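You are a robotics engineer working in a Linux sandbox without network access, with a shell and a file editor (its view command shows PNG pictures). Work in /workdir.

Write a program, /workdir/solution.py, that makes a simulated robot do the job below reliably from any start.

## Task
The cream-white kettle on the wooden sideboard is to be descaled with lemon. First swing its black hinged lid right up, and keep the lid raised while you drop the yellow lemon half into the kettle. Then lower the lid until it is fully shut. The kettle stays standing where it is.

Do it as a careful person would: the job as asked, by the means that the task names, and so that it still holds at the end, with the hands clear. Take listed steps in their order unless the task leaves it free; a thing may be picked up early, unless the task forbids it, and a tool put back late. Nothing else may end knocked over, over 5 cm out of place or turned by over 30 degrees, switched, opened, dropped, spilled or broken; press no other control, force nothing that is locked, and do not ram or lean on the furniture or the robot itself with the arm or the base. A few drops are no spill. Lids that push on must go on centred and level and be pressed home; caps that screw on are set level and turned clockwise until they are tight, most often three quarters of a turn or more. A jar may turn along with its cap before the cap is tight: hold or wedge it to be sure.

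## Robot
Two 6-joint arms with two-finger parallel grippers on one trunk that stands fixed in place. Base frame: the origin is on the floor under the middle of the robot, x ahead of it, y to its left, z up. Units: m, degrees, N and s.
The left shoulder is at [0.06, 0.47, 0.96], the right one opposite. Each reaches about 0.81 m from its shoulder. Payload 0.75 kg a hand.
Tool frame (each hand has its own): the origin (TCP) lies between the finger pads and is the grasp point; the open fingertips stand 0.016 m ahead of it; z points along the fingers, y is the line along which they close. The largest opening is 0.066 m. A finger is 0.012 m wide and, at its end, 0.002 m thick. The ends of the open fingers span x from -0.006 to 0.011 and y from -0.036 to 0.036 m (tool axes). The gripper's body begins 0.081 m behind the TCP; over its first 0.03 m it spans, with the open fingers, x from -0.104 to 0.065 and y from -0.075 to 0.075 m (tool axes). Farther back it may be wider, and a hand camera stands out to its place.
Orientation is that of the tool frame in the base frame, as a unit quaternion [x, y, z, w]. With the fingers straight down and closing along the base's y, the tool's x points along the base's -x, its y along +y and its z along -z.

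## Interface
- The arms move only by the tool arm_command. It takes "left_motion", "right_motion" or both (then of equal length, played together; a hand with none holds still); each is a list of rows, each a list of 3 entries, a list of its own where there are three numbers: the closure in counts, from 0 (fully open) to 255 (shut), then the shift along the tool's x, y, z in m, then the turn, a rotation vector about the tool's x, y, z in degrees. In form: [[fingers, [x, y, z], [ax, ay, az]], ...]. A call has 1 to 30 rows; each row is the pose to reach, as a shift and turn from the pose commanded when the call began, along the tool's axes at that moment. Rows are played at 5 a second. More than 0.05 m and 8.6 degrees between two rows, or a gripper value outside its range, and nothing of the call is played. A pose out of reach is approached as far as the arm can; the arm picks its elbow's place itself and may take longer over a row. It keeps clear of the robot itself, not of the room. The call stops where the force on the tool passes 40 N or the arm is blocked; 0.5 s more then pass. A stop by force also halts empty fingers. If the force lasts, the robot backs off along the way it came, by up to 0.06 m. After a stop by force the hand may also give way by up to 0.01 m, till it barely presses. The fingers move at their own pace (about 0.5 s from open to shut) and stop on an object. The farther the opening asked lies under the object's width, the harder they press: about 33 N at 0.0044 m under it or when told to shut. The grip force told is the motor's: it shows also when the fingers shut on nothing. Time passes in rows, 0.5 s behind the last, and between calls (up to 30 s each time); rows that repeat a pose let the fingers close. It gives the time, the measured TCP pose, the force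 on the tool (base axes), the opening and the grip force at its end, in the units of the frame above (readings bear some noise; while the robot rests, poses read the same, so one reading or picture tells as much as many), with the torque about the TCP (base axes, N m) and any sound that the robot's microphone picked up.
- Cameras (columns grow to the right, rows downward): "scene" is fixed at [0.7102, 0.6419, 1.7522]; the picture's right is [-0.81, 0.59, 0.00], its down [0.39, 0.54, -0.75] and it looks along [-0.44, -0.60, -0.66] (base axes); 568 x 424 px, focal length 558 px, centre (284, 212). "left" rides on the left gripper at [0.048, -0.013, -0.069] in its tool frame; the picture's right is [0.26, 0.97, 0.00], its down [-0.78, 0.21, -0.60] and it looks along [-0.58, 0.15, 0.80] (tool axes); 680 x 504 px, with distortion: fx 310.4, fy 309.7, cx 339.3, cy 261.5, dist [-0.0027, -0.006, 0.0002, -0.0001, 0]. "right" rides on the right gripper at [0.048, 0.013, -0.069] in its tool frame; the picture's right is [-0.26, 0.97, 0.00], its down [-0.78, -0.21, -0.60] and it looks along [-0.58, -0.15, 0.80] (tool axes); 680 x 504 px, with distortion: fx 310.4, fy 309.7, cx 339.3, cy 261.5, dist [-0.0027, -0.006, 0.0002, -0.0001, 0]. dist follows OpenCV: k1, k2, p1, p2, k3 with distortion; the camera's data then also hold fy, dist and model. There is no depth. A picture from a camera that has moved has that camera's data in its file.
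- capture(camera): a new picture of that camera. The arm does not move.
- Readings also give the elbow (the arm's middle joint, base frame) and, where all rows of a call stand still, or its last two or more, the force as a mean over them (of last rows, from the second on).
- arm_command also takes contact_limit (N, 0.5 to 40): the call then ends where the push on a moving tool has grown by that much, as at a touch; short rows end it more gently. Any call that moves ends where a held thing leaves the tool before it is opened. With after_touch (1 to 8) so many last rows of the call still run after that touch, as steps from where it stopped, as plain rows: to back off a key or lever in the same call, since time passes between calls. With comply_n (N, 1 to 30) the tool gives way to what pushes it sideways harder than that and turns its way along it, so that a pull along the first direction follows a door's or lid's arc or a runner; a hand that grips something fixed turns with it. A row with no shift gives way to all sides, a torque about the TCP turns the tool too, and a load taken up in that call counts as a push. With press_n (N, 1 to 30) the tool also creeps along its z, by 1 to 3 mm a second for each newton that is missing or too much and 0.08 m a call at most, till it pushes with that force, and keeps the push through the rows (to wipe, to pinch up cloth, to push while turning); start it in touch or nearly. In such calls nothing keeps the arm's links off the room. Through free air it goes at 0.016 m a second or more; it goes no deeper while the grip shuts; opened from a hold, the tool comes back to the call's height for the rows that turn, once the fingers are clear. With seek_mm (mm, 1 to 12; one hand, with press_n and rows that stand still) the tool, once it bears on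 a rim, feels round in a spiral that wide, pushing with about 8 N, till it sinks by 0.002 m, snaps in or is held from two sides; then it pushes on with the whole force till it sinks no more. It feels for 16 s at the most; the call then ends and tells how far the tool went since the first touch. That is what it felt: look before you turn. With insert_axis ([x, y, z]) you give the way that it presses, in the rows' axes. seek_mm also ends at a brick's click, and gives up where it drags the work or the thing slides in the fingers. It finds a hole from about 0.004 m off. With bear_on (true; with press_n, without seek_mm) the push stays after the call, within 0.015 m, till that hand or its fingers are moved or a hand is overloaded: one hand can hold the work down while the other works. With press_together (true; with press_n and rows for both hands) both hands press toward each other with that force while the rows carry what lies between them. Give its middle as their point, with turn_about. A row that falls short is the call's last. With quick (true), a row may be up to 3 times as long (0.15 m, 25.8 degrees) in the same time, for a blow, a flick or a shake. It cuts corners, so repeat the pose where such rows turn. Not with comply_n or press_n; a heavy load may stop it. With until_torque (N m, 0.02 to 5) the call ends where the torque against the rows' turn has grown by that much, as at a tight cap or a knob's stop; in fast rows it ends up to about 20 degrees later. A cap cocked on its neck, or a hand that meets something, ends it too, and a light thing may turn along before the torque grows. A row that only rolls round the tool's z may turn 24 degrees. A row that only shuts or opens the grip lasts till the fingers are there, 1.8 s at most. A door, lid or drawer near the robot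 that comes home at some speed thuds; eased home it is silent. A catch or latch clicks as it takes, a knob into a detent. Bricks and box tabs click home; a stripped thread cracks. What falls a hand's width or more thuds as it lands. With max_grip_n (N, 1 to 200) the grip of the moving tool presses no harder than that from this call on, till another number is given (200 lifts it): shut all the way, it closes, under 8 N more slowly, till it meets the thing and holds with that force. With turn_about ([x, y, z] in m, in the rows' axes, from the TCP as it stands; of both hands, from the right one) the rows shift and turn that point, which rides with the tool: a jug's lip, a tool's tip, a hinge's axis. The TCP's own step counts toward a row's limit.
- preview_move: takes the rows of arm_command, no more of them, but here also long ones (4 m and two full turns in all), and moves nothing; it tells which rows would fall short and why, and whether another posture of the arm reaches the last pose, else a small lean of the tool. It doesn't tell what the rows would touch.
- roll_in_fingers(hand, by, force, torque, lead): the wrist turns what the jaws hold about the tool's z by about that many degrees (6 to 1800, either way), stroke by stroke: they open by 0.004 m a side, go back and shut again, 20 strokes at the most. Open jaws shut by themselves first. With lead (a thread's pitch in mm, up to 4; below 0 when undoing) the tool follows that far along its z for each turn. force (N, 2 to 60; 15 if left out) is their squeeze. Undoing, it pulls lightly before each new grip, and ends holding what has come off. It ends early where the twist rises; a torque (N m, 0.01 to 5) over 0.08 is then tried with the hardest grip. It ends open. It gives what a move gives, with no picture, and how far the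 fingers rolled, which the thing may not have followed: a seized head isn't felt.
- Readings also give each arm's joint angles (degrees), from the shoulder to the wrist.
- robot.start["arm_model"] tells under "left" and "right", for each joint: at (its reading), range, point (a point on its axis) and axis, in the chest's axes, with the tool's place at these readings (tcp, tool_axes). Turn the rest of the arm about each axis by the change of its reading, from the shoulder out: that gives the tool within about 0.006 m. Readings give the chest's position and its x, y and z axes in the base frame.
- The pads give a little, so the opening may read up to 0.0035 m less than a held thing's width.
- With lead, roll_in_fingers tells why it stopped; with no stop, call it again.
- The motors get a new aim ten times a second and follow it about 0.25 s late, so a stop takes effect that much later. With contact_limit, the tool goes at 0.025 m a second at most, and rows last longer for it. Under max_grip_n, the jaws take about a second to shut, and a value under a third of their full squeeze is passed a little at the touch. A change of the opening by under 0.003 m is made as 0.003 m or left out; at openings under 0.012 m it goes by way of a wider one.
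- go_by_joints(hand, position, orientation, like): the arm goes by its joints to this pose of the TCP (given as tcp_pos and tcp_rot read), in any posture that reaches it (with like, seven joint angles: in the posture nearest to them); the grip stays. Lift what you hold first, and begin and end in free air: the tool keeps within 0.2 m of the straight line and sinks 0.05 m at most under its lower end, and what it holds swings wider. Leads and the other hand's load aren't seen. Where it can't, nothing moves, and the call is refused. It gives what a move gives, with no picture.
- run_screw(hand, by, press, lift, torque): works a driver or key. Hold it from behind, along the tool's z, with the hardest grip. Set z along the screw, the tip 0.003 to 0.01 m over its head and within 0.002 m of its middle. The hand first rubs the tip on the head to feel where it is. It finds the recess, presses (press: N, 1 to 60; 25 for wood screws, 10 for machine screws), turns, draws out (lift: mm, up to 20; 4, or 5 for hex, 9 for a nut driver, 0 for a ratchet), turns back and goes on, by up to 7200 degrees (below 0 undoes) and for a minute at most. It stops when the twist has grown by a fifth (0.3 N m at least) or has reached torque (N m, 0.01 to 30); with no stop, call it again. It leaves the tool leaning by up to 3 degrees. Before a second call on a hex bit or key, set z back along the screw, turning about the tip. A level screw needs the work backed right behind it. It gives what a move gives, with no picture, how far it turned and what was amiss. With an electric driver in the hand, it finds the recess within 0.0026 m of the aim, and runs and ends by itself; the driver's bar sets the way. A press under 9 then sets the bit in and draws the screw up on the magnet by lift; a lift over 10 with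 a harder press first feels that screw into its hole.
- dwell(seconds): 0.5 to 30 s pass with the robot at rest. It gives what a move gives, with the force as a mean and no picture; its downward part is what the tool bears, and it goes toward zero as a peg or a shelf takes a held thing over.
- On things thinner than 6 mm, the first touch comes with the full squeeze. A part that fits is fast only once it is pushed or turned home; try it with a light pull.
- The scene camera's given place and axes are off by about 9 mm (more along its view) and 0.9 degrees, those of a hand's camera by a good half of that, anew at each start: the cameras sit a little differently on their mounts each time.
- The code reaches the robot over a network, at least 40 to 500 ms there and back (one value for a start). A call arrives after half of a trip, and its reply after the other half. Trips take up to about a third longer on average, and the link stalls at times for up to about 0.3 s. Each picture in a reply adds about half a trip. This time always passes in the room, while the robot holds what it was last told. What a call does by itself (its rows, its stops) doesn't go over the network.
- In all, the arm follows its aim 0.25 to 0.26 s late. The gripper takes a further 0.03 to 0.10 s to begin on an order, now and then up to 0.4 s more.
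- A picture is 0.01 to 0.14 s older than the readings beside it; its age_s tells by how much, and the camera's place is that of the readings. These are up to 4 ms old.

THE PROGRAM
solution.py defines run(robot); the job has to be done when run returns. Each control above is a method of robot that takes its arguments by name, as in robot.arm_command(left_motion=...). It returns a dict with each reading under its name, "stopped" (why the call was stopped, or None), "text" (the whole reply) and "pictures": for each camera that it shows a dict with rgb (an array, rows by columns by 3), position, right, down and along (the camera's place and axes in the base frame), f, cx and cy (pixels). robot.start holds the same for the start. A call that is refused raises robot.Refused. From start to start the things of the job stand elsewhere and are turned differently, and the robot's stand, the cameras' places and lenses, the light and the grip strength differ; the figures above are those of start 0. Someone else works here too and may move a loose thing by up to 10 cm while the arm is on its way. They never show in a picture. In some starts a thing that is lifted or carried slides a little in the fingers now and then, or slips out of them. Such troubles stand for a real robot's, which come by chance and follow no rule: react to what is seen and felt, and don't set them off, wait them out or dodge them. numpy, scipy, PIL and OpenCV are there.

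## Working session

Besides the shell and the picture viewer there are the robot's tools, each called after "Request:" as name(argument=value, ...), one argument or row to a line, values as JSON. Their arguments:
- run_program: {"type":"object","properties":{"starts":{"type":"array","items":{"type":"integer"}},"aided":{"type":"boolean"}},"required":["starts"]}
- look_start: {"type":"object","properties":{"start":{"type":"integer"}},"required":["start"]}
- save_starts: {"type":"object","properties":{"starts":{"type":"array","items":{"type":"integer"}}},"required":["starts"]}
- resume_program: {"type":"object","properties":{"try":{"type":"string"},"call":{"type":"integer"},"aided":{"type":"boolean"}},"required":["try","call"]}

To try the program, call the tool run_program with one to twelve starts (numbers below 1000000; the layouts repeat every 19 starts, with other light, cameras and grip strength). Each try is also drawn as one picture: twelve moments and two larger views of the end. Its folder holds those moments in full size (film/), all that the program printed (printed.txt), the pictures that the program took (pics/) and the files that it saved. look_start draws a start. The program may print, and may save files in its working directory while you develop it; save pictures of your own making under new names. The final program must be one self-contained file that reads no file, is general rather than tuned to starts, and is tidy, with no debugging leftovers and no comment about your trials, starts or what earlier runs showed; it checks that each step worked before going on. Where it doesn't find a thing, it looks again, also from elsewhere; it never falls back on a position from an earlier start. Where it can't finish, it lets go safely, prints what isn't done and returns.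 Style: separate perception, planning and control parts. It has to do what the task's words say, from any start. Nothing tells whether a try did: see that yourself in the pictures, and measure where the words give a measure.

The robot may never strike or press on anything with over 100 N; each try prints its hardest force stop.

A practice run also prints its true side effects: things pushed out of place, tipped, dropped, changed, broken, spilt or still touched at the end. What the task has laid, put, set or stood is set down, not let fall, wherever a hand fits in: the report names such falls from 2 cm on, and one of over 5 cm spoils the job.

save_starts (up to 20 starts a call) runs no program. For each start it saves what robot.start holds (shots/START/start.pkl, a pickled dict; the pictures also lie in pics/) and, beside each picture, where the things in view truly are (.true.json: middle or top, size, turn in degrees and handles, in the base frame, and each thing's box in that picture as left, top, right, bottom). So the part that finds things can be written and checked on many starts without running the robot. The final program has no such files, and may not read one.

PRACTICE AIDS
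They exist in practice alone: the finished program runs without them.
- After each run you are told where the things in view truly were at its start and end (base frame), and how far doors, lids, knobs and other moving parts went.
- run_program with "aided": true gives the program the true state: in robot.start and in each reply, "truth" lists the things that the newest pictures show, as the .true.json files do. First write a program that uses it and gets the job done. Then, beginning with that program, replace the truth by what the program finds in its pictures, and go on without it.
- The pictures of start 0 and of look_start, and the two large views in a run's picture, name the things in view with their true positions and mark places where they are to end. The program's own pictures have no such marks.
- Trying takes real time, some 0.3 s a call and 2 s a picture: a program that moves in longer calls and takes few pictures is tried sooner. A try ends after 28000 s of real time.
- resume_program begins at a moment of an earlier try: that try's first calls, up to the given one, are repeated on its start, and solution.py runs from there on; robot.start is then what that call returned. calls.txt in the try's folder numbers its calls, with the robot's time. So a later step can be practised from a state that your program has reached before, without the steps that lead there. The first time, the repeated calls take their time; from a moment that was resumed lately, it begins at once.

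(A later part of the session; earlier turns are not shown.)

```bash
cd /workdir && ls && wc -l src/*.py && cat src/5_task.py
```

```text
__pycache__
build.sh
dev
pics
runs
shots
solution.py
src
src_v12
start0
  171 src/1_geometry.py
  429 src/2_perception.py
  199 src/3_planning.py
  189 src/4_control.py
  468 src/5_task.py
 1456 total
# ----------------------------------------------------------------------------------------------
# The job
# ----------------------------------------------------------------------------------------------

# Poses on the way to the knob, each as (share of the turn, back, up).
FAR_FROM_KNOB, NEAR_KNOB, OVER_KNOB = (0.5, 0.09, 0.09), (0.25, 0.005, 0.045), (0.06, 0.0, 0.017)
KNOB_WIDTHS, LEMON_WIDTHS = (0.016, 0.028), (0.02, 0.062)
LEMON_SQUEEZE = 14
MOST_SETBACKS = 5


def note(*a):
    print(*[np.round(x, 3 if np.abs(x).max() < 1 else 1).tolist() if isinstance(x, (np.ndarray, float)) else x for x in a], file=open("notes.txt", "a"))


class Job:
    def __init__(self, robot):
        self.link = Link(robot)
        self.arms = {side: Arm(self.link, side) for side in SHOULDER}
        self.lid_arm, self.lemon_arm = self.arms["right"], self.arms["left"]
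        self.kettle = self.knob_grip = self.lemon = self.lemon_grip = self.shut_gap = None
        self.kettle_searches = 0
        self.lid_at = 0.0
        self.kettle_located = self.lid_in_hand = self.lid_up = False
        self.mouth_seen = self.over_mouth = self.lemon_in = False
        self.lid_shut = True

    # Finding things

    def views(self, arms):
        """The scene camera's picture, then those of these hands from several places."""
        picture = Picture(self.link.capture("scene"))
        yield picture, picture.pose
        for waist, arm in product((50.0, 25.0, 70.0), arms):
            arm.bend_wrist(False, 50.0)
            arm.follow([lookout(waist)], BRISK)
            yield arm.look()

    def free_arms(self):
        return [arm for arm in (self.lemon_arm, self.lid_arm) if arm.closure == OPEN]

    def locate_kettle(self):
        """Find the kettle. Every third search passes over the scene camera, in case it misleads."""
        self.kettle_searches += 1
        for picture, camera in islice(self.views(self.free_arms()), int(self.kettle_searches % 3 == 0), None):
            kettle, support = find_kettle(picture, camera)
            note("kettle", kettle[:2, 3], bearing(kettle[:, 0]), support)
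            if support > 0.6:
                break
        else:
            raise Setback("the kettle was not found")
        if self.kettle is None or np.max(np.divide(gap(kettle, self.kettle), (0.015, 8.0))) > 1:
            self.kettle = kettle
            for arm in self.arms.values():
                arm.model = ArmModel(arm.side)
        self.kettle_located = True

    def lemons_seen(self, picture, camera):
        """Pinch points of what looks like the lemon on the sideboard, the likeliest first."""
        eye, body = camera[:3, 3], placed(self.kettle, kettle_balls())
        fits = [fit_lemon(picture, camera, place) for place in lemon_places(picture, camera)[:4]
                if clearance(balls(np.linspace(eye, place, 100), 0.0), body) > -0.005]
        note("lemons", *[np.r_[point, 0.99 * support] for point, support in fits])
        return [point for point, support in sorted(fits, key=lambda fit: -fit[1]) if support > 0.45]

    def locate_lemon(self):
        """Find the lemon. One that left the hand over the mouth and does not lie outside is in the kettle."""
        for picture, camera in islice(self.views(self.free_arms()), 2 if self.over_mouth else None):
            for point in self.lemons_seen(picture, camera):
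                self.lemon = on_level(camera[:3, 3], point - camera[:3, 3], TOP_HEIGHT)
                if self.over_mouth:
                    self.over_mouth = False
                    raise Setback("the lemon fell beside the kettle")
                return
        if not self.over_mouth:
            raise Setback("the lemon was not found")
        self.lemon_in = True

    def sight_kettle(self, arm, shape, doubt, least=0.45, landmark=KNOB):
        """Correct the arm's model by a look at the kettle. Gives the picture and its camera in the kettle's frame."""
        picture, camera = arm.look()
        fit = fit_kettle(picture, inverse(self.kettle) @ camera, shape, doubt)
        seen = self.kettle @ fit.camera @ inverse(arm.mount)
        note("sight", arm.side, round(fit.support, 2), fit.count, (seen - arm.tool)[:3, 3] * 1000, gap(seen, arm.tool)[1])
        if fit.support < least or fit.count < 25:
            raise Setback(f"the {arm.side} camera does not show the kettle as expected")
        arm.model.add_sighting(arm.joints, seen, carry(self.kettle, landmark))
        return picture, fit.camera

    def sight_lemon(self):
        """Correct the lemon's place by a look from above. Gives how far off it was."""
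        for point in self.lemons_seen(*self.lemon_arm.look()):
            off, self.lemon = np.linalg.norm(point - self.lemon), point
            return off
        raise Setback("the lemon is not where it was seen")

    # The lid

    def holds_knob(self):
        return self.lid_arm.holds(*KNOB_WIDTHS)

    def check_knob(self):
        if not self.holds_knob():
            raise Setback("the knob is not in the fingers")

    def toward_knob(self, stage):
        return knob_approach(self.lid_arm.side, self.kettle, self.knob_grip, *stage)

    def on_arc(self, angle):
        return self.kettle @ lid_swing(angle) @ self.knob_grip

    def held_lid_angle(self):
        lever = carry(inverse(self.kettle) @ self.lid_arm.tool @ inverse(self.knob_grip), KNOB) - HINGE
        rest = KNOB - HINGE
        return np.degrees(np.arctan2(lever[2], -lever[0]) - np.arctan2(rest[2], -rest[0]))

    def plan_knob_grip(self, wrist_ways):
        self.knob_grip, flipped = plan_knob_grip(self.lid_arm.model, self.kettle, wrist_ways)
        if self.knob_grip is None:
            raise Setback("the lid is out of reach")
        return flipped

    def take_knob(self):
        arm = self.lid_arm
        flipped = self.plan_knob_grip((False, True))
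        arm.bend_wrist(flipped, 50.0)
        arm.swing(self.toward_knob(FAR_FROM_KNOB))
        arm.learn_play()
        arm.model.sightings.clear()
        view = self.sight_kettle(arm, shut_outline, 0.04, least=0.55)
        if self.lid_shut:
            self.shut_gap = lid_gap(*view)
        self.plan_knob_grip((flipped,))
        note("grip", bearing(self.knob_grip[:, 2]), np.degrees(np.arcsin(-self.knob_grip[2, 2])), flipped, arm.play, self.shut_gap)
        arm.way_out = [self.toward_knob(FAR_FROM_KNOB), self.toward_knob(NEAR_KNOB)]
        arm.line(self.toward_knob(NEAR_KNOB))
        self.sight_kettle(arm, shut_outline, 0.01)
        self.close_on_knob(shut_outline, 0.0)

    def close_on_knob(self, shape, angle):
        arm = self.lid_arm
        arm.line(self.toward_knob(OVER_KNOB), GENTLE)
        self.sight_kettle(arm, shape, 0.01)
        arm.way_out = [self.toward_knob(FAR_FROM_KNOB), self.toward_knob(NEAR_KNOB)]
        if arm.ease_to(self.on_arc(angle), self.toward_knob(OVER_KNOB), 0.0013) > 0.004:
            raise Setback("the fingers do not get down to the knob")
        self.lid_at = angle
        arm.grip(SHUT)
        note("knob", arm.width, (arm.tool - self.on_arc(angle))[:3, 3] * 1000)
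        self.check_knob()

    def follow_arc(self, goal):
        arm = self.lid_arm
        angles = np.linspace(self.lid_at, goal, int(abs(goal - self.lid_at) / 2.4) + 2)[1:]
        try:
            arm.follow([arm.model.joints(self.on_arc(angle), arm.flipped) for angle in angles], GENTLE, free=False)
        except Setback:
            self.lid_at = self.held_lid_angle()
            raise
        self.lid_at = goal
        off = inverse(self.on_arc(self.held_lid_angle())) @ arm.tool
        note("lid", goal, round(self.held_lid_angle(), 1), arm.width, (off[:3, 3] * 1000).round(1), turn_of(off).round(1), round(np.linalg.norm(self.link.readings[f"{arm.side}_force"])))

    def swing_lid(self, goal):
        for angle in np.linspace(self.lid_at, goal, int(abs(goal - self.lid_at) / 21) + 2)[1:]:
            self.follow_arc(angle)
            self.check_knob()
            if abs(self.held_lid_angle() - angle) > 12:
                self.lid_in_hand = False
                raise Setback("the lid does not follow the hand")

    def work_catch(self, way, done):
        """Pull (way 1) or press (way -1) the lid ever harder, by aiming ever farther along its arc. Tells if done() came."""
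        arm = self.lid_arm
        for _ in range(11):
            self.lid_at += 4.0 * way
            axes = self.on_arc(self.held_lid_angle())[:3, :3]
            arm.follow([arm.model.joints(pose(axes, self.on_arc(self.lid_at)[:3, 3]), arm.flipped)], GENTLE, free=False)
            off = inverse(self.on_arc(self.held_lid_angle())) @ arm.tool
            note("catch", round(self.lid_at), round(self.held_lid_angle(), 1), arm.width, (off[:3, 3] * 1000).round(), round(np.linalg.norm(self.link.readings[f"{arm.side}_force"])), ((self.lemon_arm.tool - self.rest)[:3, 3] * 1000).round() if way > 0 else "")
            self.check_knob()
            if done():
                return True
        return False

    def hold_kettle_down(self):
        """Lay the free hand's fingers on the spout: the catch may hold more than the kettle weighs."""
        arm = self.lemon_arm
        self.sight_from_afar(plan_hold_down(arm.model, self.kettle, self.obstacles()), covered_outline)
        rest = plan_hold_down(arm.model, self.kettle, self.obstacles())
        near, over = stood_off(rest, 0.04, 0.04), shifted(rest, 0.015 * Z)
        arm.way_out = [stood_off(rest, 0.1, 0.07)]
        arm.line(near)
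        self.sight_kettle(arm, covered_outline, 0.01)
        arm.grip(SHUT)
        arm.way_out.append(near)
        if arm.ease_to(over, near, 0.004) > 0.008:
            raise Setback("the fingers do not get over the spout")
        arm.way_out.append(over)
        arm.line(shifted(rest, -0.012 * Z), GENTLE, free=False)
        note("spout", (arm.tool - rest)[:3, 3] * 1000)
        self.rest = arm.tool
        if arm.tool[2, 3] < rest[2, 3] - 0.008:
            raise Setback("the fingers missed the spout")

    def highest_lid_angle(self):
        angles = np.arange(LID_OPEN, LID_OPEN - 8, -0.5)
        return next((a for a in angles if self.lid_arm.model.spare_reach(self.on_arc(a)) > 0.002), angles[-1])

    def rehearse_swing(self):
        """Go through the lid's arc with the open hand and look at the kettle, for the arm reads falsely as it bends."""
        def over_arc(angle):
            return shifted(self.on_arc(angle), 0.006 * Z)

        arm = self.lid_arm
        arm.model.sightings.clear()
        arm.line(self.toward_knob(OVER_KNOB), GENTLE)
        self.sight_kettle(arm, ajar_outline, 0.015)
        arm.line(self.toward_knob(NEAR_KNOB))
        for angles in ((30, 40), (50, 60, 70, self.highest_lid_angle() - 3)):
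            arm.swing(*map(over_arc, angles), pace=STEADY)
            with suppress(Setback):
                self.sight_kettle(arm, ajar_outline, 0.015, landmark=carry(lid_swing(angles[-1]), KNOB))
        self.plan_knob_grip((arm.flipped,))
        note("grip", bearing(self.knob_grip[:, 2]), np.degrees(np.arcsin(-self.knob_grip[2, 2])), arm.model.offsets, self.highest_lid_angle())
        arm.swing(*map(over_arc, (70, 60, 50, 40, 30)), self.toward_knob(NEAR_KNOB), pace=STEADY)

    def free_catch(self):
        """Pull the lid off its catch and rest it there. The pull twists the knob in the pads, so it is gripped anew."""
        self.take_knob()
        self.hold_kettle_down()
        self.lid_shut = self.mouth_seen = False
        spout = self.lemon_arm.tool[2, 3]
        freed = self.work_catch(1, lambda: self.held_lid_angle() > 10 + 750 * max(0.0, self.lemon_arm.tool[2, 3] - spout))
        self.link.sounds.clear()
        self.follow_arc(LID_AJAR + 2.5)
        self.lid_arm.release()
        if not freed:
            raise Setback("the lid does not come off its catch")
        self.lemon_arm.back_out()
        self.lemon_arm.release()
        self.rehearse_swing()
        self.close_on_knob(ajar_outline, LID_AJAR)
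        if self.link.heard("click"):
            raise Setback("the lid has latched again")
        self.lid_in_hand = True

    def raise_lid(self):
        self.swing_lid(self.highest_lid_angle())
        if self.held_lid_angle() < LID_OPEN - 10:
            self.lid_in_hand = False
            raise Setback("the lid does not go right up")
        self.lid_up = True

    def leave_knob(self):
        """Open the fingers and rise. A raised lid is first brought down with them."""
        arm = self.lid_arm
        self.lid_in_hand = self.lid_up = False
        if not self.holds_knob():
            arm.release()
        if self.lid_at > 12:
            self.follow_arc(LID_AJAR + 2 if self.holds_knob() else 12.0)
        arm.release()
        self.lid_at = 0.0
        arm.back_out()

    def shut_lid(self):
        """Lower the lid and press it till its catch clicks."""
        self.lid_up = False
        if self.lid_in_hand:
            self.check_knob()
            self.swing_lid(LID_AJAR)
        else:
            self.take_knob()
        clicked = self.work_catch(-1, lambda: self.link.heard("click"))
        self.follow_arc(self.held_lid_angle() - 1)
        self.leave_knob()
        ajar = lid_gap(*self.sight_kettle(self.lid_arm, shut_outline, 0.01)) - self.shut_gap
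        note("ajar", ajar, self.link.sounds)
        if ajar > (0.8 if clicked else 0.5) * LID_AJAR:
            self.link.sounds.clear()
            raise Setback("the lid is not fully shut")
        self.lid_shut = True

    # The lemon

    def holds_lemon(self):
        return self.lemon_arm.holds(*LEMON_WIDTHS)

    def check_lemon(self):
        if not self.holds_lemon():
            raise Setback("the lemon is not in the fingers")

    def obstacles(self):
        """What the hand that brings the lemon keeps away from."""
        other = placed(self.lid_arm.tool, hand_balls(self.lid_arm.width)) + [0, 0, 0, 0.02]
        return np.vstack([placed(self.kettle, np.vstack([kettle_balls(), lid_balls(self.lid_at)])), other])

    def travel(self, tool, pace=BRISK):
        arm = self.lemon_arm
        arm.follow(plan_route(arm.model, arm.joints, arm.model.joints(tool, False), self.obstacles()), pace)

    def plan_lemon_grip(self):
        self.lemon_grip = plan_lemon_grip(self.lemon_arm.model, self.lemon, self.kettle, self.obstacles())

    def plan_drop(self):
        return plan_drop(self.lemon_arm.model, self.kettle, self.obstacles(), self.lemon_grip)

    def sight_from_afar(self, goal, shape):
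        """Bring the free hand toward a pose at the kettle, as far as it is safe before it has seen the kettle."""
        arm = self.lemon_arm
        arm.model.sightings.clear()
        for back, up in ((0.1, 0.07), (0.14, 0.1), (0.05, 0.11)):
            self.travel(stood_off(goal, back, up))
            try:
                self.sight_kettle(arm, shape, 0.04, least=0.5)
            except Setback:
                continue
            arm.learn_play()
            return
        self.lid_in_hand = False
        raise Setback("the kettle is not where it was expected")

    def sight_mouth(self):
        self.plan_lemon_grip()
        self.sight_from_afar(self.plan_drop(), body_outline)
        self.mouth_seen = True

    def take_lemon(self):
        arm = self.lemon_arm
        for _ in range(3):
            self.plan_lemon_grip()
            self.travel(shifted(self.lemon_grip, LEMON_HOVER * Z))
            if self.sight_lemon() < 0.035:
                break
        self.plan_lemon_grip()
        axes = self.lemon_grip[:3, :3]
        arm.way_out = [shifted(self.lemon_grip, LEMON_HOVER * Z)]
        for height in (0.07, 0.035):
            above = shifted(pinching(self.lemon, axes), height * Z)
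            arm.line(above)
            if self.sight_lemon() > 0.015:
                raise Setback("the lemon has moved")
        self.lemon_grip = pinching(self.lemon, axes)
        if arm.ease_to(self.lemon_grip, above, 0.0035) > 0.01:
            raise Setback("the fingers do not get down to the sideboard")
        arm.grip(SHUT, max_grip_n=LEMON_SQUEEZE)
        note("lemon width", arm.width)
        self.check_lemon()
        arm.line(shifted(self.lemon_grip, 0.02 * Z), GENTLE)
        self.check_lemon()
        arm.back_out()
        self.check_lemon()

    def drop_lemon(self):
        arm = self.lemon_arm
        drop = self.plan_drop()
        self.travel(drop_approach(drop), STEADY)
        self.check_lemon()
        self.check_knob()
        arm.way_out = [stood_off(drop, 0.1, 0.05)]
        try:
            if arm.ease_to(drop, drop_approach(drop), 0.006) > 0.012:
                raise Setback("the hand does not get to the mouth")
            self.check_lemon()
            self.check_knob()
            note("lemon width", arm.width)
            arm.grip(OPEN)
        finally:
            from_axis = carry(inverse(self.kettle) @ arm.tool, LEMON_IN_HAND)[:2]
            self.over_mouth = not self.holds_lemon() and np.linalg.norm(from_axis) < RIM_RADIUS
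        note("dropped", self.link.sounds)
        self.withdraw_lemon_arm()

    def withdraw_lemon_arm(self):
        arm = self.lemon_arm
        if not self.holds_lemon() and arm.width > 0.004:
            arm.release()
        arm.back_out()
        if not self.holds_lemon():
            self.lemon = None
            arm.release()
            arm.follow([arm.parked()], BRISK)

    def put_lemon_back(self):
        arm = self.lemon_arm
        if self.holds_lemon():
            arm.way_out = [shifted(self.lemon_grip, LEMON_HOVER * Z)]
            self.travel(arm.way_out[0], STEADY)
            arm.line(shifted(self.lemon_grip, 0.02 * Z))
            arm.line(shifted(self.lemon_grip, 0.002 * Z), GENTLE)
            arm.grip(OPEN)
            self.withdraw_lemon_arm()

    # The order of things

    def share_out_work(self):
        """The hand on the lemon's side of the kettle brings the lemon, the other one works the lid."""
        sides = ("right", "left") if self.lemon[1] > self.kettle[1, 3] - 0.05 else ("left", "right")
        self.lid_arm, self.lemon_arm = (self.arms[side] for side in sides)

    def open_lid(self):
        if self.knob_grip is None:
            self.share_out_work()
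        if not self.lid_in_hand:
            self.free_catch()
        self.raise_lid()

    def withdraw_lid_arm(self):
        self.leave_knob()
        self.lid_arm.follow([self.lid_arm.parked()], BRISK)

    def recover(self):
        """Draw back whichever hand is not holding the lid as it should; what is not held is sought anew."""
        self.withdraw_lemon_arm()
        if not (self.holds_knob() and self.lid_in_hand):
            self.withdraw_lid_arm()
            self.kettle_located = False

    def next_step(self):
        if self.holds_lemon() and not self.lid_up:
            return self.put_lemon_back
        if not self.kettle_located:
            return self.locate_kettle
        if self.lemon_in:
            return None if self.lid_shut else self.shut_lid
        if self.lemon is None:
            return self.locate_lemon
        if not self.lid_up:
            return self.open_lid
        if not self.mouth_seen:
            return self.sight_mouth
        return self.drop_lemon if self.holds_lemon() else self.take_lemon

    def work(self):
        setbacks, step = 0, self.next_step()
        while step and setbacks < MOST_SETBACKS:
            try:
                step()
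                step = self.next_step()
            except Setback as setback:
                print(f"Setback: {setback}.")
                note("SETBACK", str(setback)[:70])
                setbacks, step = setbacks + 1, self.recover

    def finish(self):
        """Leave everything at rest with the hands clear, and tell what is not done."""
        steps = [self.withdraw_lid_arm]
        if not (self.lemon_in and self.lid_shut):
            lid_steps = [self.shut_lid] if self.lid_in_hand else []
            steps = [self.withdraw_lemon_arm, self.put_lemon_back] + lid_steps + steps
        for step in steps:
            try:
                step()
            except Setback as setback:
                print(f"Setback: {setback}.")
        if not self.lemon_in:
            print("Not done: the lemon is not in the kettle.")
        if not self.lid_shut:
            print("Not done: the lid is not fully shut.")


def run(robot):
    job = Job(robot)
    try:
        job.work()
    finally:
        job.finish()
```

```bash
cd /workdir && cat src/4_control.py src/3_planning.py
```

```text
# ----------------------------------------------------------------------------------------------
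# Control: joint paths with the joints' sag and friction made up for
# ----------------------------------------------------------------------------------------------

# The most that the tool moves (m) and turns (degrees) in one row.
ROW_LIMIT, BRISK, STEADY, GENTLE = (0.046, 8.0), (0.03, 6.0), (0.015, 4.0), (0.005, 2.5)
OPEN, SHUT = 0, 255
MOVING_JOINTS = [0, 1, 3, 4, 5, 6]


class Setback(Exception):
    """A step did not work."""


class Link:
    """The way to the robot. It keeps the newest readings and all sounds."""

    def __init__(self, robot):
        self.robot, self.readings, self.sounds = robot, dict(robot.start), []

    def call(self, name, **arguments):
        try:
            reply = getattr(self.robot, name)(**arguments)
        except self.robot.Refused as refusal:
            raise Setback(f"{name} was refused: {refusal}") from refusal
        self.readings.update(reply)
        if reply.get("heard"):
            self.sounds.append(str(reply["heard"]))
        return reply

    def capture(self, camera):
        return self.call("capture", camera=camera)["pictures"][camera]

    def heard(self, sound):
        return any(sound in text for text in self.sounds)


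class Arm:
    """One arm and its camera. A joint comes to rest at: command + sag - play * the way it last moved."""

    def __init__(self, link, side):
        self.link, self.side, self.model = link, side, ArmModel(side)
        self.closure = OPEN
        self.aim = self.command = self.joints
        self.sag, self.way = np.zeros(6), np.zeros(6)
        self.play = np.array([0.3, 0.9, 0.5, 0.4, 0.3, 0.2])
        self.way_out = []
        self.finger_views = [link.readings["pictures"][side]]
        self.mount = self.given_mount = inverse(self.tool) @ Picture(self.finger_views[0]).pose

    @property
    def joints(self):
        return np.array(self.link.readings[f"{self.side}_joint angles"], float)[MOVING_JOINTS]

    @property
    def width(self):
        return self.link.readings[f"{self.side}_grip_width"]

    def holds(self, narrowest, widest):
        return self.closure == SHUT and narrowest < self.width < widest

    @property
    def tool(self):
        return self.model.tool(self.joints)

    @property
    def flipped(self):
        return self.joints[4] < 0

    def look(self):
        """A picture of the hand's camera, and the camera's pose in the room."""
        data = self.link.capture(self.side)
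        if self.closure == OPEN and len(self.finger_views) < 4:
            self.finger_views.append(data)
            self.mount = find_mount(self.finger_views, self.given_mount)
        picture = Picture(data)
        picture.hide_fingers(self.mount, self.width)
        if self.closure == SHUT:
            picture.free *= 1 - cv2.dilate(yellow_mask(picture), np.ones((15, 15)))
        return picture, self.tool @ self.mount

    def spaced(self, first, waypoints, pace):
        """The joint waypoints with as many more between them as the pace needs."""
        path = []
        for last in waypoints:
            count = 1
            while True:
                steps = np.linspace(first, last, count + 1)
                tools = [tool_pose(self.side, joints) for joints in steps]
                excess = max(np.max(np.divide(gap(a, b), pace)) for a, b in zip(tools, tools[1:]))
                if excess <= 1:
                    break
                count = max(count + 1, int(count * excess))
            path += list(steps[1:])
            first = last
        return path

    def send(self, commands, **options):
        commands = self.spaced(self.command, commands, ROW_LIMIT)
        for first in range(0, len(commands), 20):
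            batch = commands[first:first + 20]
            origin = inverse(tool_pose(self.side, self.command))
            steps = [origin @ tool_pose(self.side, joints) for joints in batch]
            rows = [[self.closure, step[:3, 3].tolist(), turn_of(step).tolist()] for step in steps]
            reply = self.link.call("arm_command", **{f"{self.side}_motion": rows}, **options)
            if reply["stopped"]:
                self.aim = self.command = self.joints
                raise Setback(f"the {self.side} arm was stopped: {reply['stopped']}")
            self.command = batch[-1]

    def follow(self, waypoints, pace, free=True):
        """Pass the joint waypoints. A move through free air also corrects the sag and the play."""
        first = expected = self.joints if free else self.aim
        last_way, command, commands = self.way, self.command, []
        for joints in self.spaced(first, np.clip(waypoints, JOINT_LOW + 2, JOINT_HIGH - 2), pace):
            moves = np.abs(joints - expected) > 0.08
            self.way = np.where(moves, np.sign(joints - expected), self.way)
            expected = np.where(moves, joints, expected)
            command = np.where(moves, joints - self.sag + self.way * self.play, command)
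            commands.append(command)
        self.aim = expected
        self.send(commands + [command])
        if free:
            surprise = np.where(expected != first, self.joints - expected, 0)
            turned_back = (self.way * last_way < 0) & (np.abs(expected - first).max() < 6)
            self.sag = self.sag + np.where(turned_back, surprise / 2, surprise)
            self.play = np.clip(self.play - turned_back * self.way * surprise / 2, 0, 2)

    def swing(self, *tools, pace=BRISK):
        """Go through these poses by the joints' shortest ways."""
        self.follow([self.model.joints(tool, self.flipped) for tool in tools], pace)

    def line(self, tool, pace=STEADY, free=True):
        count = int(np.max(np.divide(gap(self.tool, tool), BRISK))) + 1
        tools = [between(self.tool, tool, (k + 1) / count) for k in range(count)]
        self.follow([self.model.joints(step, self.flipped) for step in tools], pace, free)

    def ease_to(self, tool, via, within):
        """Come to a pose from `via`, and again till it is met: the friction acts alike each time. Gives the miss."""
        for attempt in range(4):
            if attempt:
                self.line(via, GENTLE, free=False)
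            self.line(tool, GENTLE)
            miss, twist = gap(self.tool, tool)
            note("ease", (self.tool - tool)[:3, 3] * 1000, twist)
            if miss < within and twist < 1000 * within:
                break
        return miss

    def learn_play(self):
        """Rock every joint a little, upward and back."""
        rest = self.joints
        for share in (0.5, 1.0, 0.5, 0.0):
            self.follow([rest + share * np.array([2.0, -3.0, -3.0, 4.0, 4.0, 4.0])], STEADY)

    def back_out(self):
        """Leave a tight place by the poses that were noted on the way in."""
        while self.way_out:
            self.line(self.way_out[-1])
            self.way_out.pop()

    def parked(self):
        """Joint angles that hold the hand high and drawn in, with the wrist left as it is."""
        return np.r_[lookout(25.0)[:3], self.joints[3:]]

    def bend_wrist(self, flipped, waist):
        """Draw the arm in high over the room's things, and bend the wrist the wanted way."""
        if flipped == self.flipped:
            return
        upright, over = np.array([waist, -30, 85, 0, 60, 0.0]), np.array([waist, -30, 85, -120, -50, -60.0])
        self.follow([upright if flipped else over], BRISK)
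        joints = over if flipped else upright
        tool = tool_pose(self.side, joints)
        self.link.call("go_by_joints", hand=self.side, position=tool[:3, 3].tolist(),
                       orientation=Rotation.from_matrix(tool[:3, :3]).as_quat().tolist(),
                       like=np.insert(joints, 2, 0.0).tolist())
        self.aim, self.command = self.joints, joints
        if flipped != self.flipped:
            raise Setback(f"the {self.side} wrist did not turn over")

    def grip(self, closure, **options):
        self.closure = closure
        self.send([self.command] * 4, **options)


    def release(self):
        if self.closure != OPEN:
            self.grip(OPEN)

# ----------------------------------------------------------------------------------------------
# Planning: hands and kettle are sets of balls (x, y, z, radius); the least strained pose is chosen
# ----------------------------------------------------------------------------------------------

LEMON_IN_HAND = np.array([0.004, 0.0, TIP_AHEAD])
LEMON_HOVER = 0.13
FINGER_EDGE = np.array([-0.004, 0.0, 0.007])
DROP_POINT = np.array([-0.006, 0.0, RIM_HEIGHT + 0.035])


def balls(points, radius):
    return np.c_[points, np.broadcast_to(radius, len(points))]


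def placed(at, some_balls):
    return balls(carry(at, some_balls[:, :3]), some_balls[:, 3])


def clearance(a, b):
    return (cdist(a[:, :3], b[:, :3]) - a[:, 3:] - b[:, 3]).min()


def palm_balls():
    """The gripper behind its fingers: the rail, the camera above it, the housing below it and the wrist."""
    pairs = np.array([(0.008, 0.064, -0.086, 0.016), (-0.01, 0.064, -0.086, 0.016), (0.0, 0.03, -0.088, 0.022),
                      (0.052, 0.013, -0.078, 0.018), (-0.095, 0.009, -0.111, 0.014), (-0.078, 0.009, -0.12, 0.014)])
    middle = [(-0.045, 0.0, -0.118, 0.025), (0.0, 0.0, -0.14, 0.035), (0.0, 0.0, -0.19, 0.04)]
    return np.vstack([pairs, pairs * [1, -1, 1, 1], middle])


def hand_balls(opening):
    finger = np.array([(0.004, 0.003, 0.01, 0.006), (0.002, 0.007, -0.012, 0.012),
                       (-0.002, 0.011, -0.036, 0.019), (-0.004, 0.014, -0.06, 0.024)]) + [0, opening / 2, 0, 0]
    return np.vstack([finger, finger * [1, -1, 1, 1], palm_balls()])


def kettle_balls():
    """The body with its rim, handle and switch."""
    bearings = np.arange(0.0, 360, 15)
    wall = [balls((body_radius(height) - 0.02) * ring(bearings) + height * Z, 0.02)
            for height in np.linspace(0.02, 0.175, 9)]
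    switch = [(0.055, -0.097, 0.022, 0.025)]
    return np.vstack(wall + [balls(rim_curve(bearings)[0], 0.003), balls(handle_curve(), 0.012), switch])


def lid_balls(angle):
    lid = np.vstack([radius * ring(np.arange(0.0, 360, 15)) + LID_HEIGHT * Z for radius in (0.025, LID_RADIUS - 0.003)])
    lid[:, 0] = np.maximum(lid[:, 0], LID_FRONT + 0.003)
    return placed(lid_swing(angle), balls(lid, 0.005))


def shortfall(value, wanted):
    """Zero while the value is as large as wanted, one where nothing is left of it."""
    return max(0.0, 1 - value / wanted) ** 2


def strain(model, tool, flipped):
    """Grows as a pose nears the end of the arm's reach, a joint's limit or the straight wrist; 1 is at it."""
    joints = model.joints(tool, flipped)
    travel_left = np.minimum(joints - JOINT_LOW, JOINT_HIGH - joints).min()
    return (shortfall(model.spare_reach(tool) - 0.002, 0.015) + shortfall(travel_left - 3, 12)
            + shortfall(abs(joints[4]) - 8, 15))


def holding(point, in_hand, heading, dip, roll=0.0):
    """The tool pose that has this point at a place between its fingers."""
    axes = pointing(heading, dip, roll)
    return pose(axes, point - axes @ in_hand)


def stood_off(tool, back, up):
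    """The tool pose drawn back level, against the way it points, and raised."""
    return shifted(tool, up * Z - back * ring(bearing(tool[:, 2])))


def knob_in_hand(dip):
    """Where the knob sits between the pads: as deep as the fingers' lower edges allow over the lid."""
    return np.array([np.interp(dip, (6, 12), (0.001, 0.0025)), 0.0, np.interp(dip, (6, 12), (0.008, 0.004))])


def plan_knob_grip(model, kettle, wrist_ways):
    """A grip on the knob, from the side, that can follow the lid up and then leaves the mouth free.

    The outstretched arm is kept turned toward the middle, away from what stands to the sides.
    Gives the tool pose in the frame of the shut kettle, and the way the wrist is bent for it.
    """
    palm, body = palm_balls(), kettle_balls()
    over_mouth = balls(DROP_POINT + np.outer([0.0, 0.04, 0.08], Z), 0.04)
    swings = [lid_swing(angle) for angle in np.linspace(0, LID_OPEN - 2, 5)]

    def cost(grip, dip, flipped):
        tools = [kettle @ swing @ grip for swing in swings]
        outward = sum(shortfall(SENSE[model.side] * bearing(wrist_place(tool) - SHOULDER[model.side]) - 23, 6)
                      for tool in tools)
        room = min(clearance(placed(swing @ grip, palm), body) for swing in swings)
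        free = clearance(placed(swings[-1] @ grip, palm), over_mouth)
        return (10 * max(strain(model, tool, flipped) for tool in tools) + 3 * shortfall(dip - 3, 8)
                + 20 * shortfall(room, 0.022) + 2 * shortfall(free, 0.06) + 25 * outward
                + 2 * shortfall(model.spare_reach(tools[0]), 0.06) + 0.3 * (grip[0, 2] ** 2 + grip[2, 2] ** 2))

    options = []
    for flank, skew, dip, flipped in product((-90, 90), range(-40, 41, 2), (6, 8, 10, 12, 15), wrist_ways):
        grip = holding(KNOB, knob_in_hand(dip), flank + skew, dip)
        if model.spare_reach(kettle @ grip) > -0.05:
            options.append((cost(grip, dip, flipped), grip, flipped))
    return min(options, key=lambda option: option[0], default=(0, None, None))[1:]


def plan_hold_down(model, kettle, obstacles):
    """The tool pose that lays the lower edge of the shut fingers across the spout, clear of the lid."""
    palm, point = palm_balls(), carry(kettle, SPOUT)
    outward = bearing(point - SHOULDER[model.side])

    def cost(tool, skew, dip):
        tools = (tool, stood_off(tool, 0.04, 0.04))
        return (10 * max(strain(model, t, False) for t in tools) + ((dip - 22) / 15) ** 2
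                + (wrap(bearing(tool[:, 2]) - outward) / 90) ** 2 + (skew / 120) ** 2
                + 10 * shortfall(min(clearance(placed(t, palm), obstacles) for t in tools), 0.025))

    options = []
    for skew, dip in product(range(-100, 101, 5), (20, 25, 30)):
        tool = holding(point, FINGER_EDGE, bearing(kettle[:, 0]) + skew, dip)
        options.append((cost(tool, skew, dip), tool))
    return min(options, key=lambda option: option[0])[1]


def knob_approach(side, kettle, grip, share, back, up):
    """A pose on the way to the knob, turned by a share of the angle to the arm's own direction."""
    tool, knob = kettle @ grip, carry(kettle, KNOB)
    swing = share * wrap(bearing(knob - SHOULDER[side]) - bearing(tool[:, 2]))
    return turned_about(knob, swing * Z) @ stood_off(tool, back, up)


def plan_drop(model, kettle, obstacles, coming_from):
    """The tool pose that holds the lemon over the mouth, with the jaws level and the camera looking in."""
    hand = hand_balls(OPENING)
    point = carry(kettle, DROP_POINT)
    outward = bearing(point - SHOULDER[model.side])

    def cost(tool, dip, roll):
        tools = (tool, drop_approach(tool))
        twist = model.joints(tool, False)[5] - model.joints(coming_from, False)[5]
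        return (10 * max(strain(model, t, False) for t in tools) + ((dip - 40) / 40) ** 2 + (roll / 25) ** 2
                + (twist / 250) ** 2
                + 10 * shortfall(min(clearance(placed(t, hand), obstacles) for t in tools), 0.025))

    options = []
    for skew, dip, roll in product(range(-50, 51, 5), range(20, 56, 5), (-10, 0, 10)):
        tool = holding(point, LEMON_IN_HAND - 0.01 * Z, outward + skew, dip, roll)
        options.append((cost(tool, dip, roll), tool))
    return min(options, key=lambda option: option[0])[1]


def drop_approach(drop):
    return stood_off(drop, 0.07, 0.03)


def pinching(point, axes):
    """The tool pose whose fingertips come down to the point's level on both sides of it."""
    return pose(axes, point - axes @ LEMON_IN_HAND + 0.005 * abs(axes[2, 0]) * Z)


def plan_lemon_grip(model, point, kettle, obstacles):
    """The tool pose for taking the lemon from above. The jaws close across the sideboard, where there is room."""
    hand = hand_balls(OPENING)
    inward = -90.0 * np.sign(point[1] - kettle[1, 3])

    def cost(tool, skew, dip):
        tools = [shifted(tool, height * Z) for height in np.linspace(0, LEMON_HOVER, 4)]
        return (10 * max(strain(model, t, False) for t in tools[:3]) + (skew / 60) ** 2 + ((dip - 100) / 30) ** 2
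                + 10 * shortfall(min(clearance(placed(t, hand), obstacles) for t in tools), 0.025))

    options = []
    for skew, dip in product(range(-120, 121, 10), (50, 60, 70, 80, 90, 95, 100)):
        tool = pinching(point, pointing(inward + skew, dip))
        options.append((cost(tool, skew, dip), tool))
    return min(options, key=lambda option: option[0])[1]


def plan_route(model, start, end, obstacles):
    """Joint waypoints from start to end, with a detour where the direct way passes too near to something."""
    hand = np.vstack([hand_balls(OPENING), [*LEMON_IN_HAND, LEMON_RADIUS]])
    middle = model.tool((start + end) / 2)
    away = ring(bearing(middle[:3, 3] - obstacles[:, :3].mean(0)))

    def cost(via):
        steps = np.vstack([np.linspace(start, via, 8)[2:], np.linspace(via, end, 8)[1:-2]])
        room = min(clearance(placed(model.tool(joints), hand), obstacles) for joints in steps)
        return 10 * shortfall(room, 0.04) + np.linalg.norm(via - (start + end) / 2) / 100

    detours = [model.joints(shifted(middle, out * away + up * Z), False) for out, up in product((0, 0.04, 0.08), repeat=2)]
    return [min([(start + end) / 2] + detours, key=cost), end]


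def lookout(waist):
    """Joint angles that hold the hand high and drawn in, with its camera on the sideboard."""
    return np.array([waist, -35.0, 85.0, 0.0, 112.0, 0.0])
```

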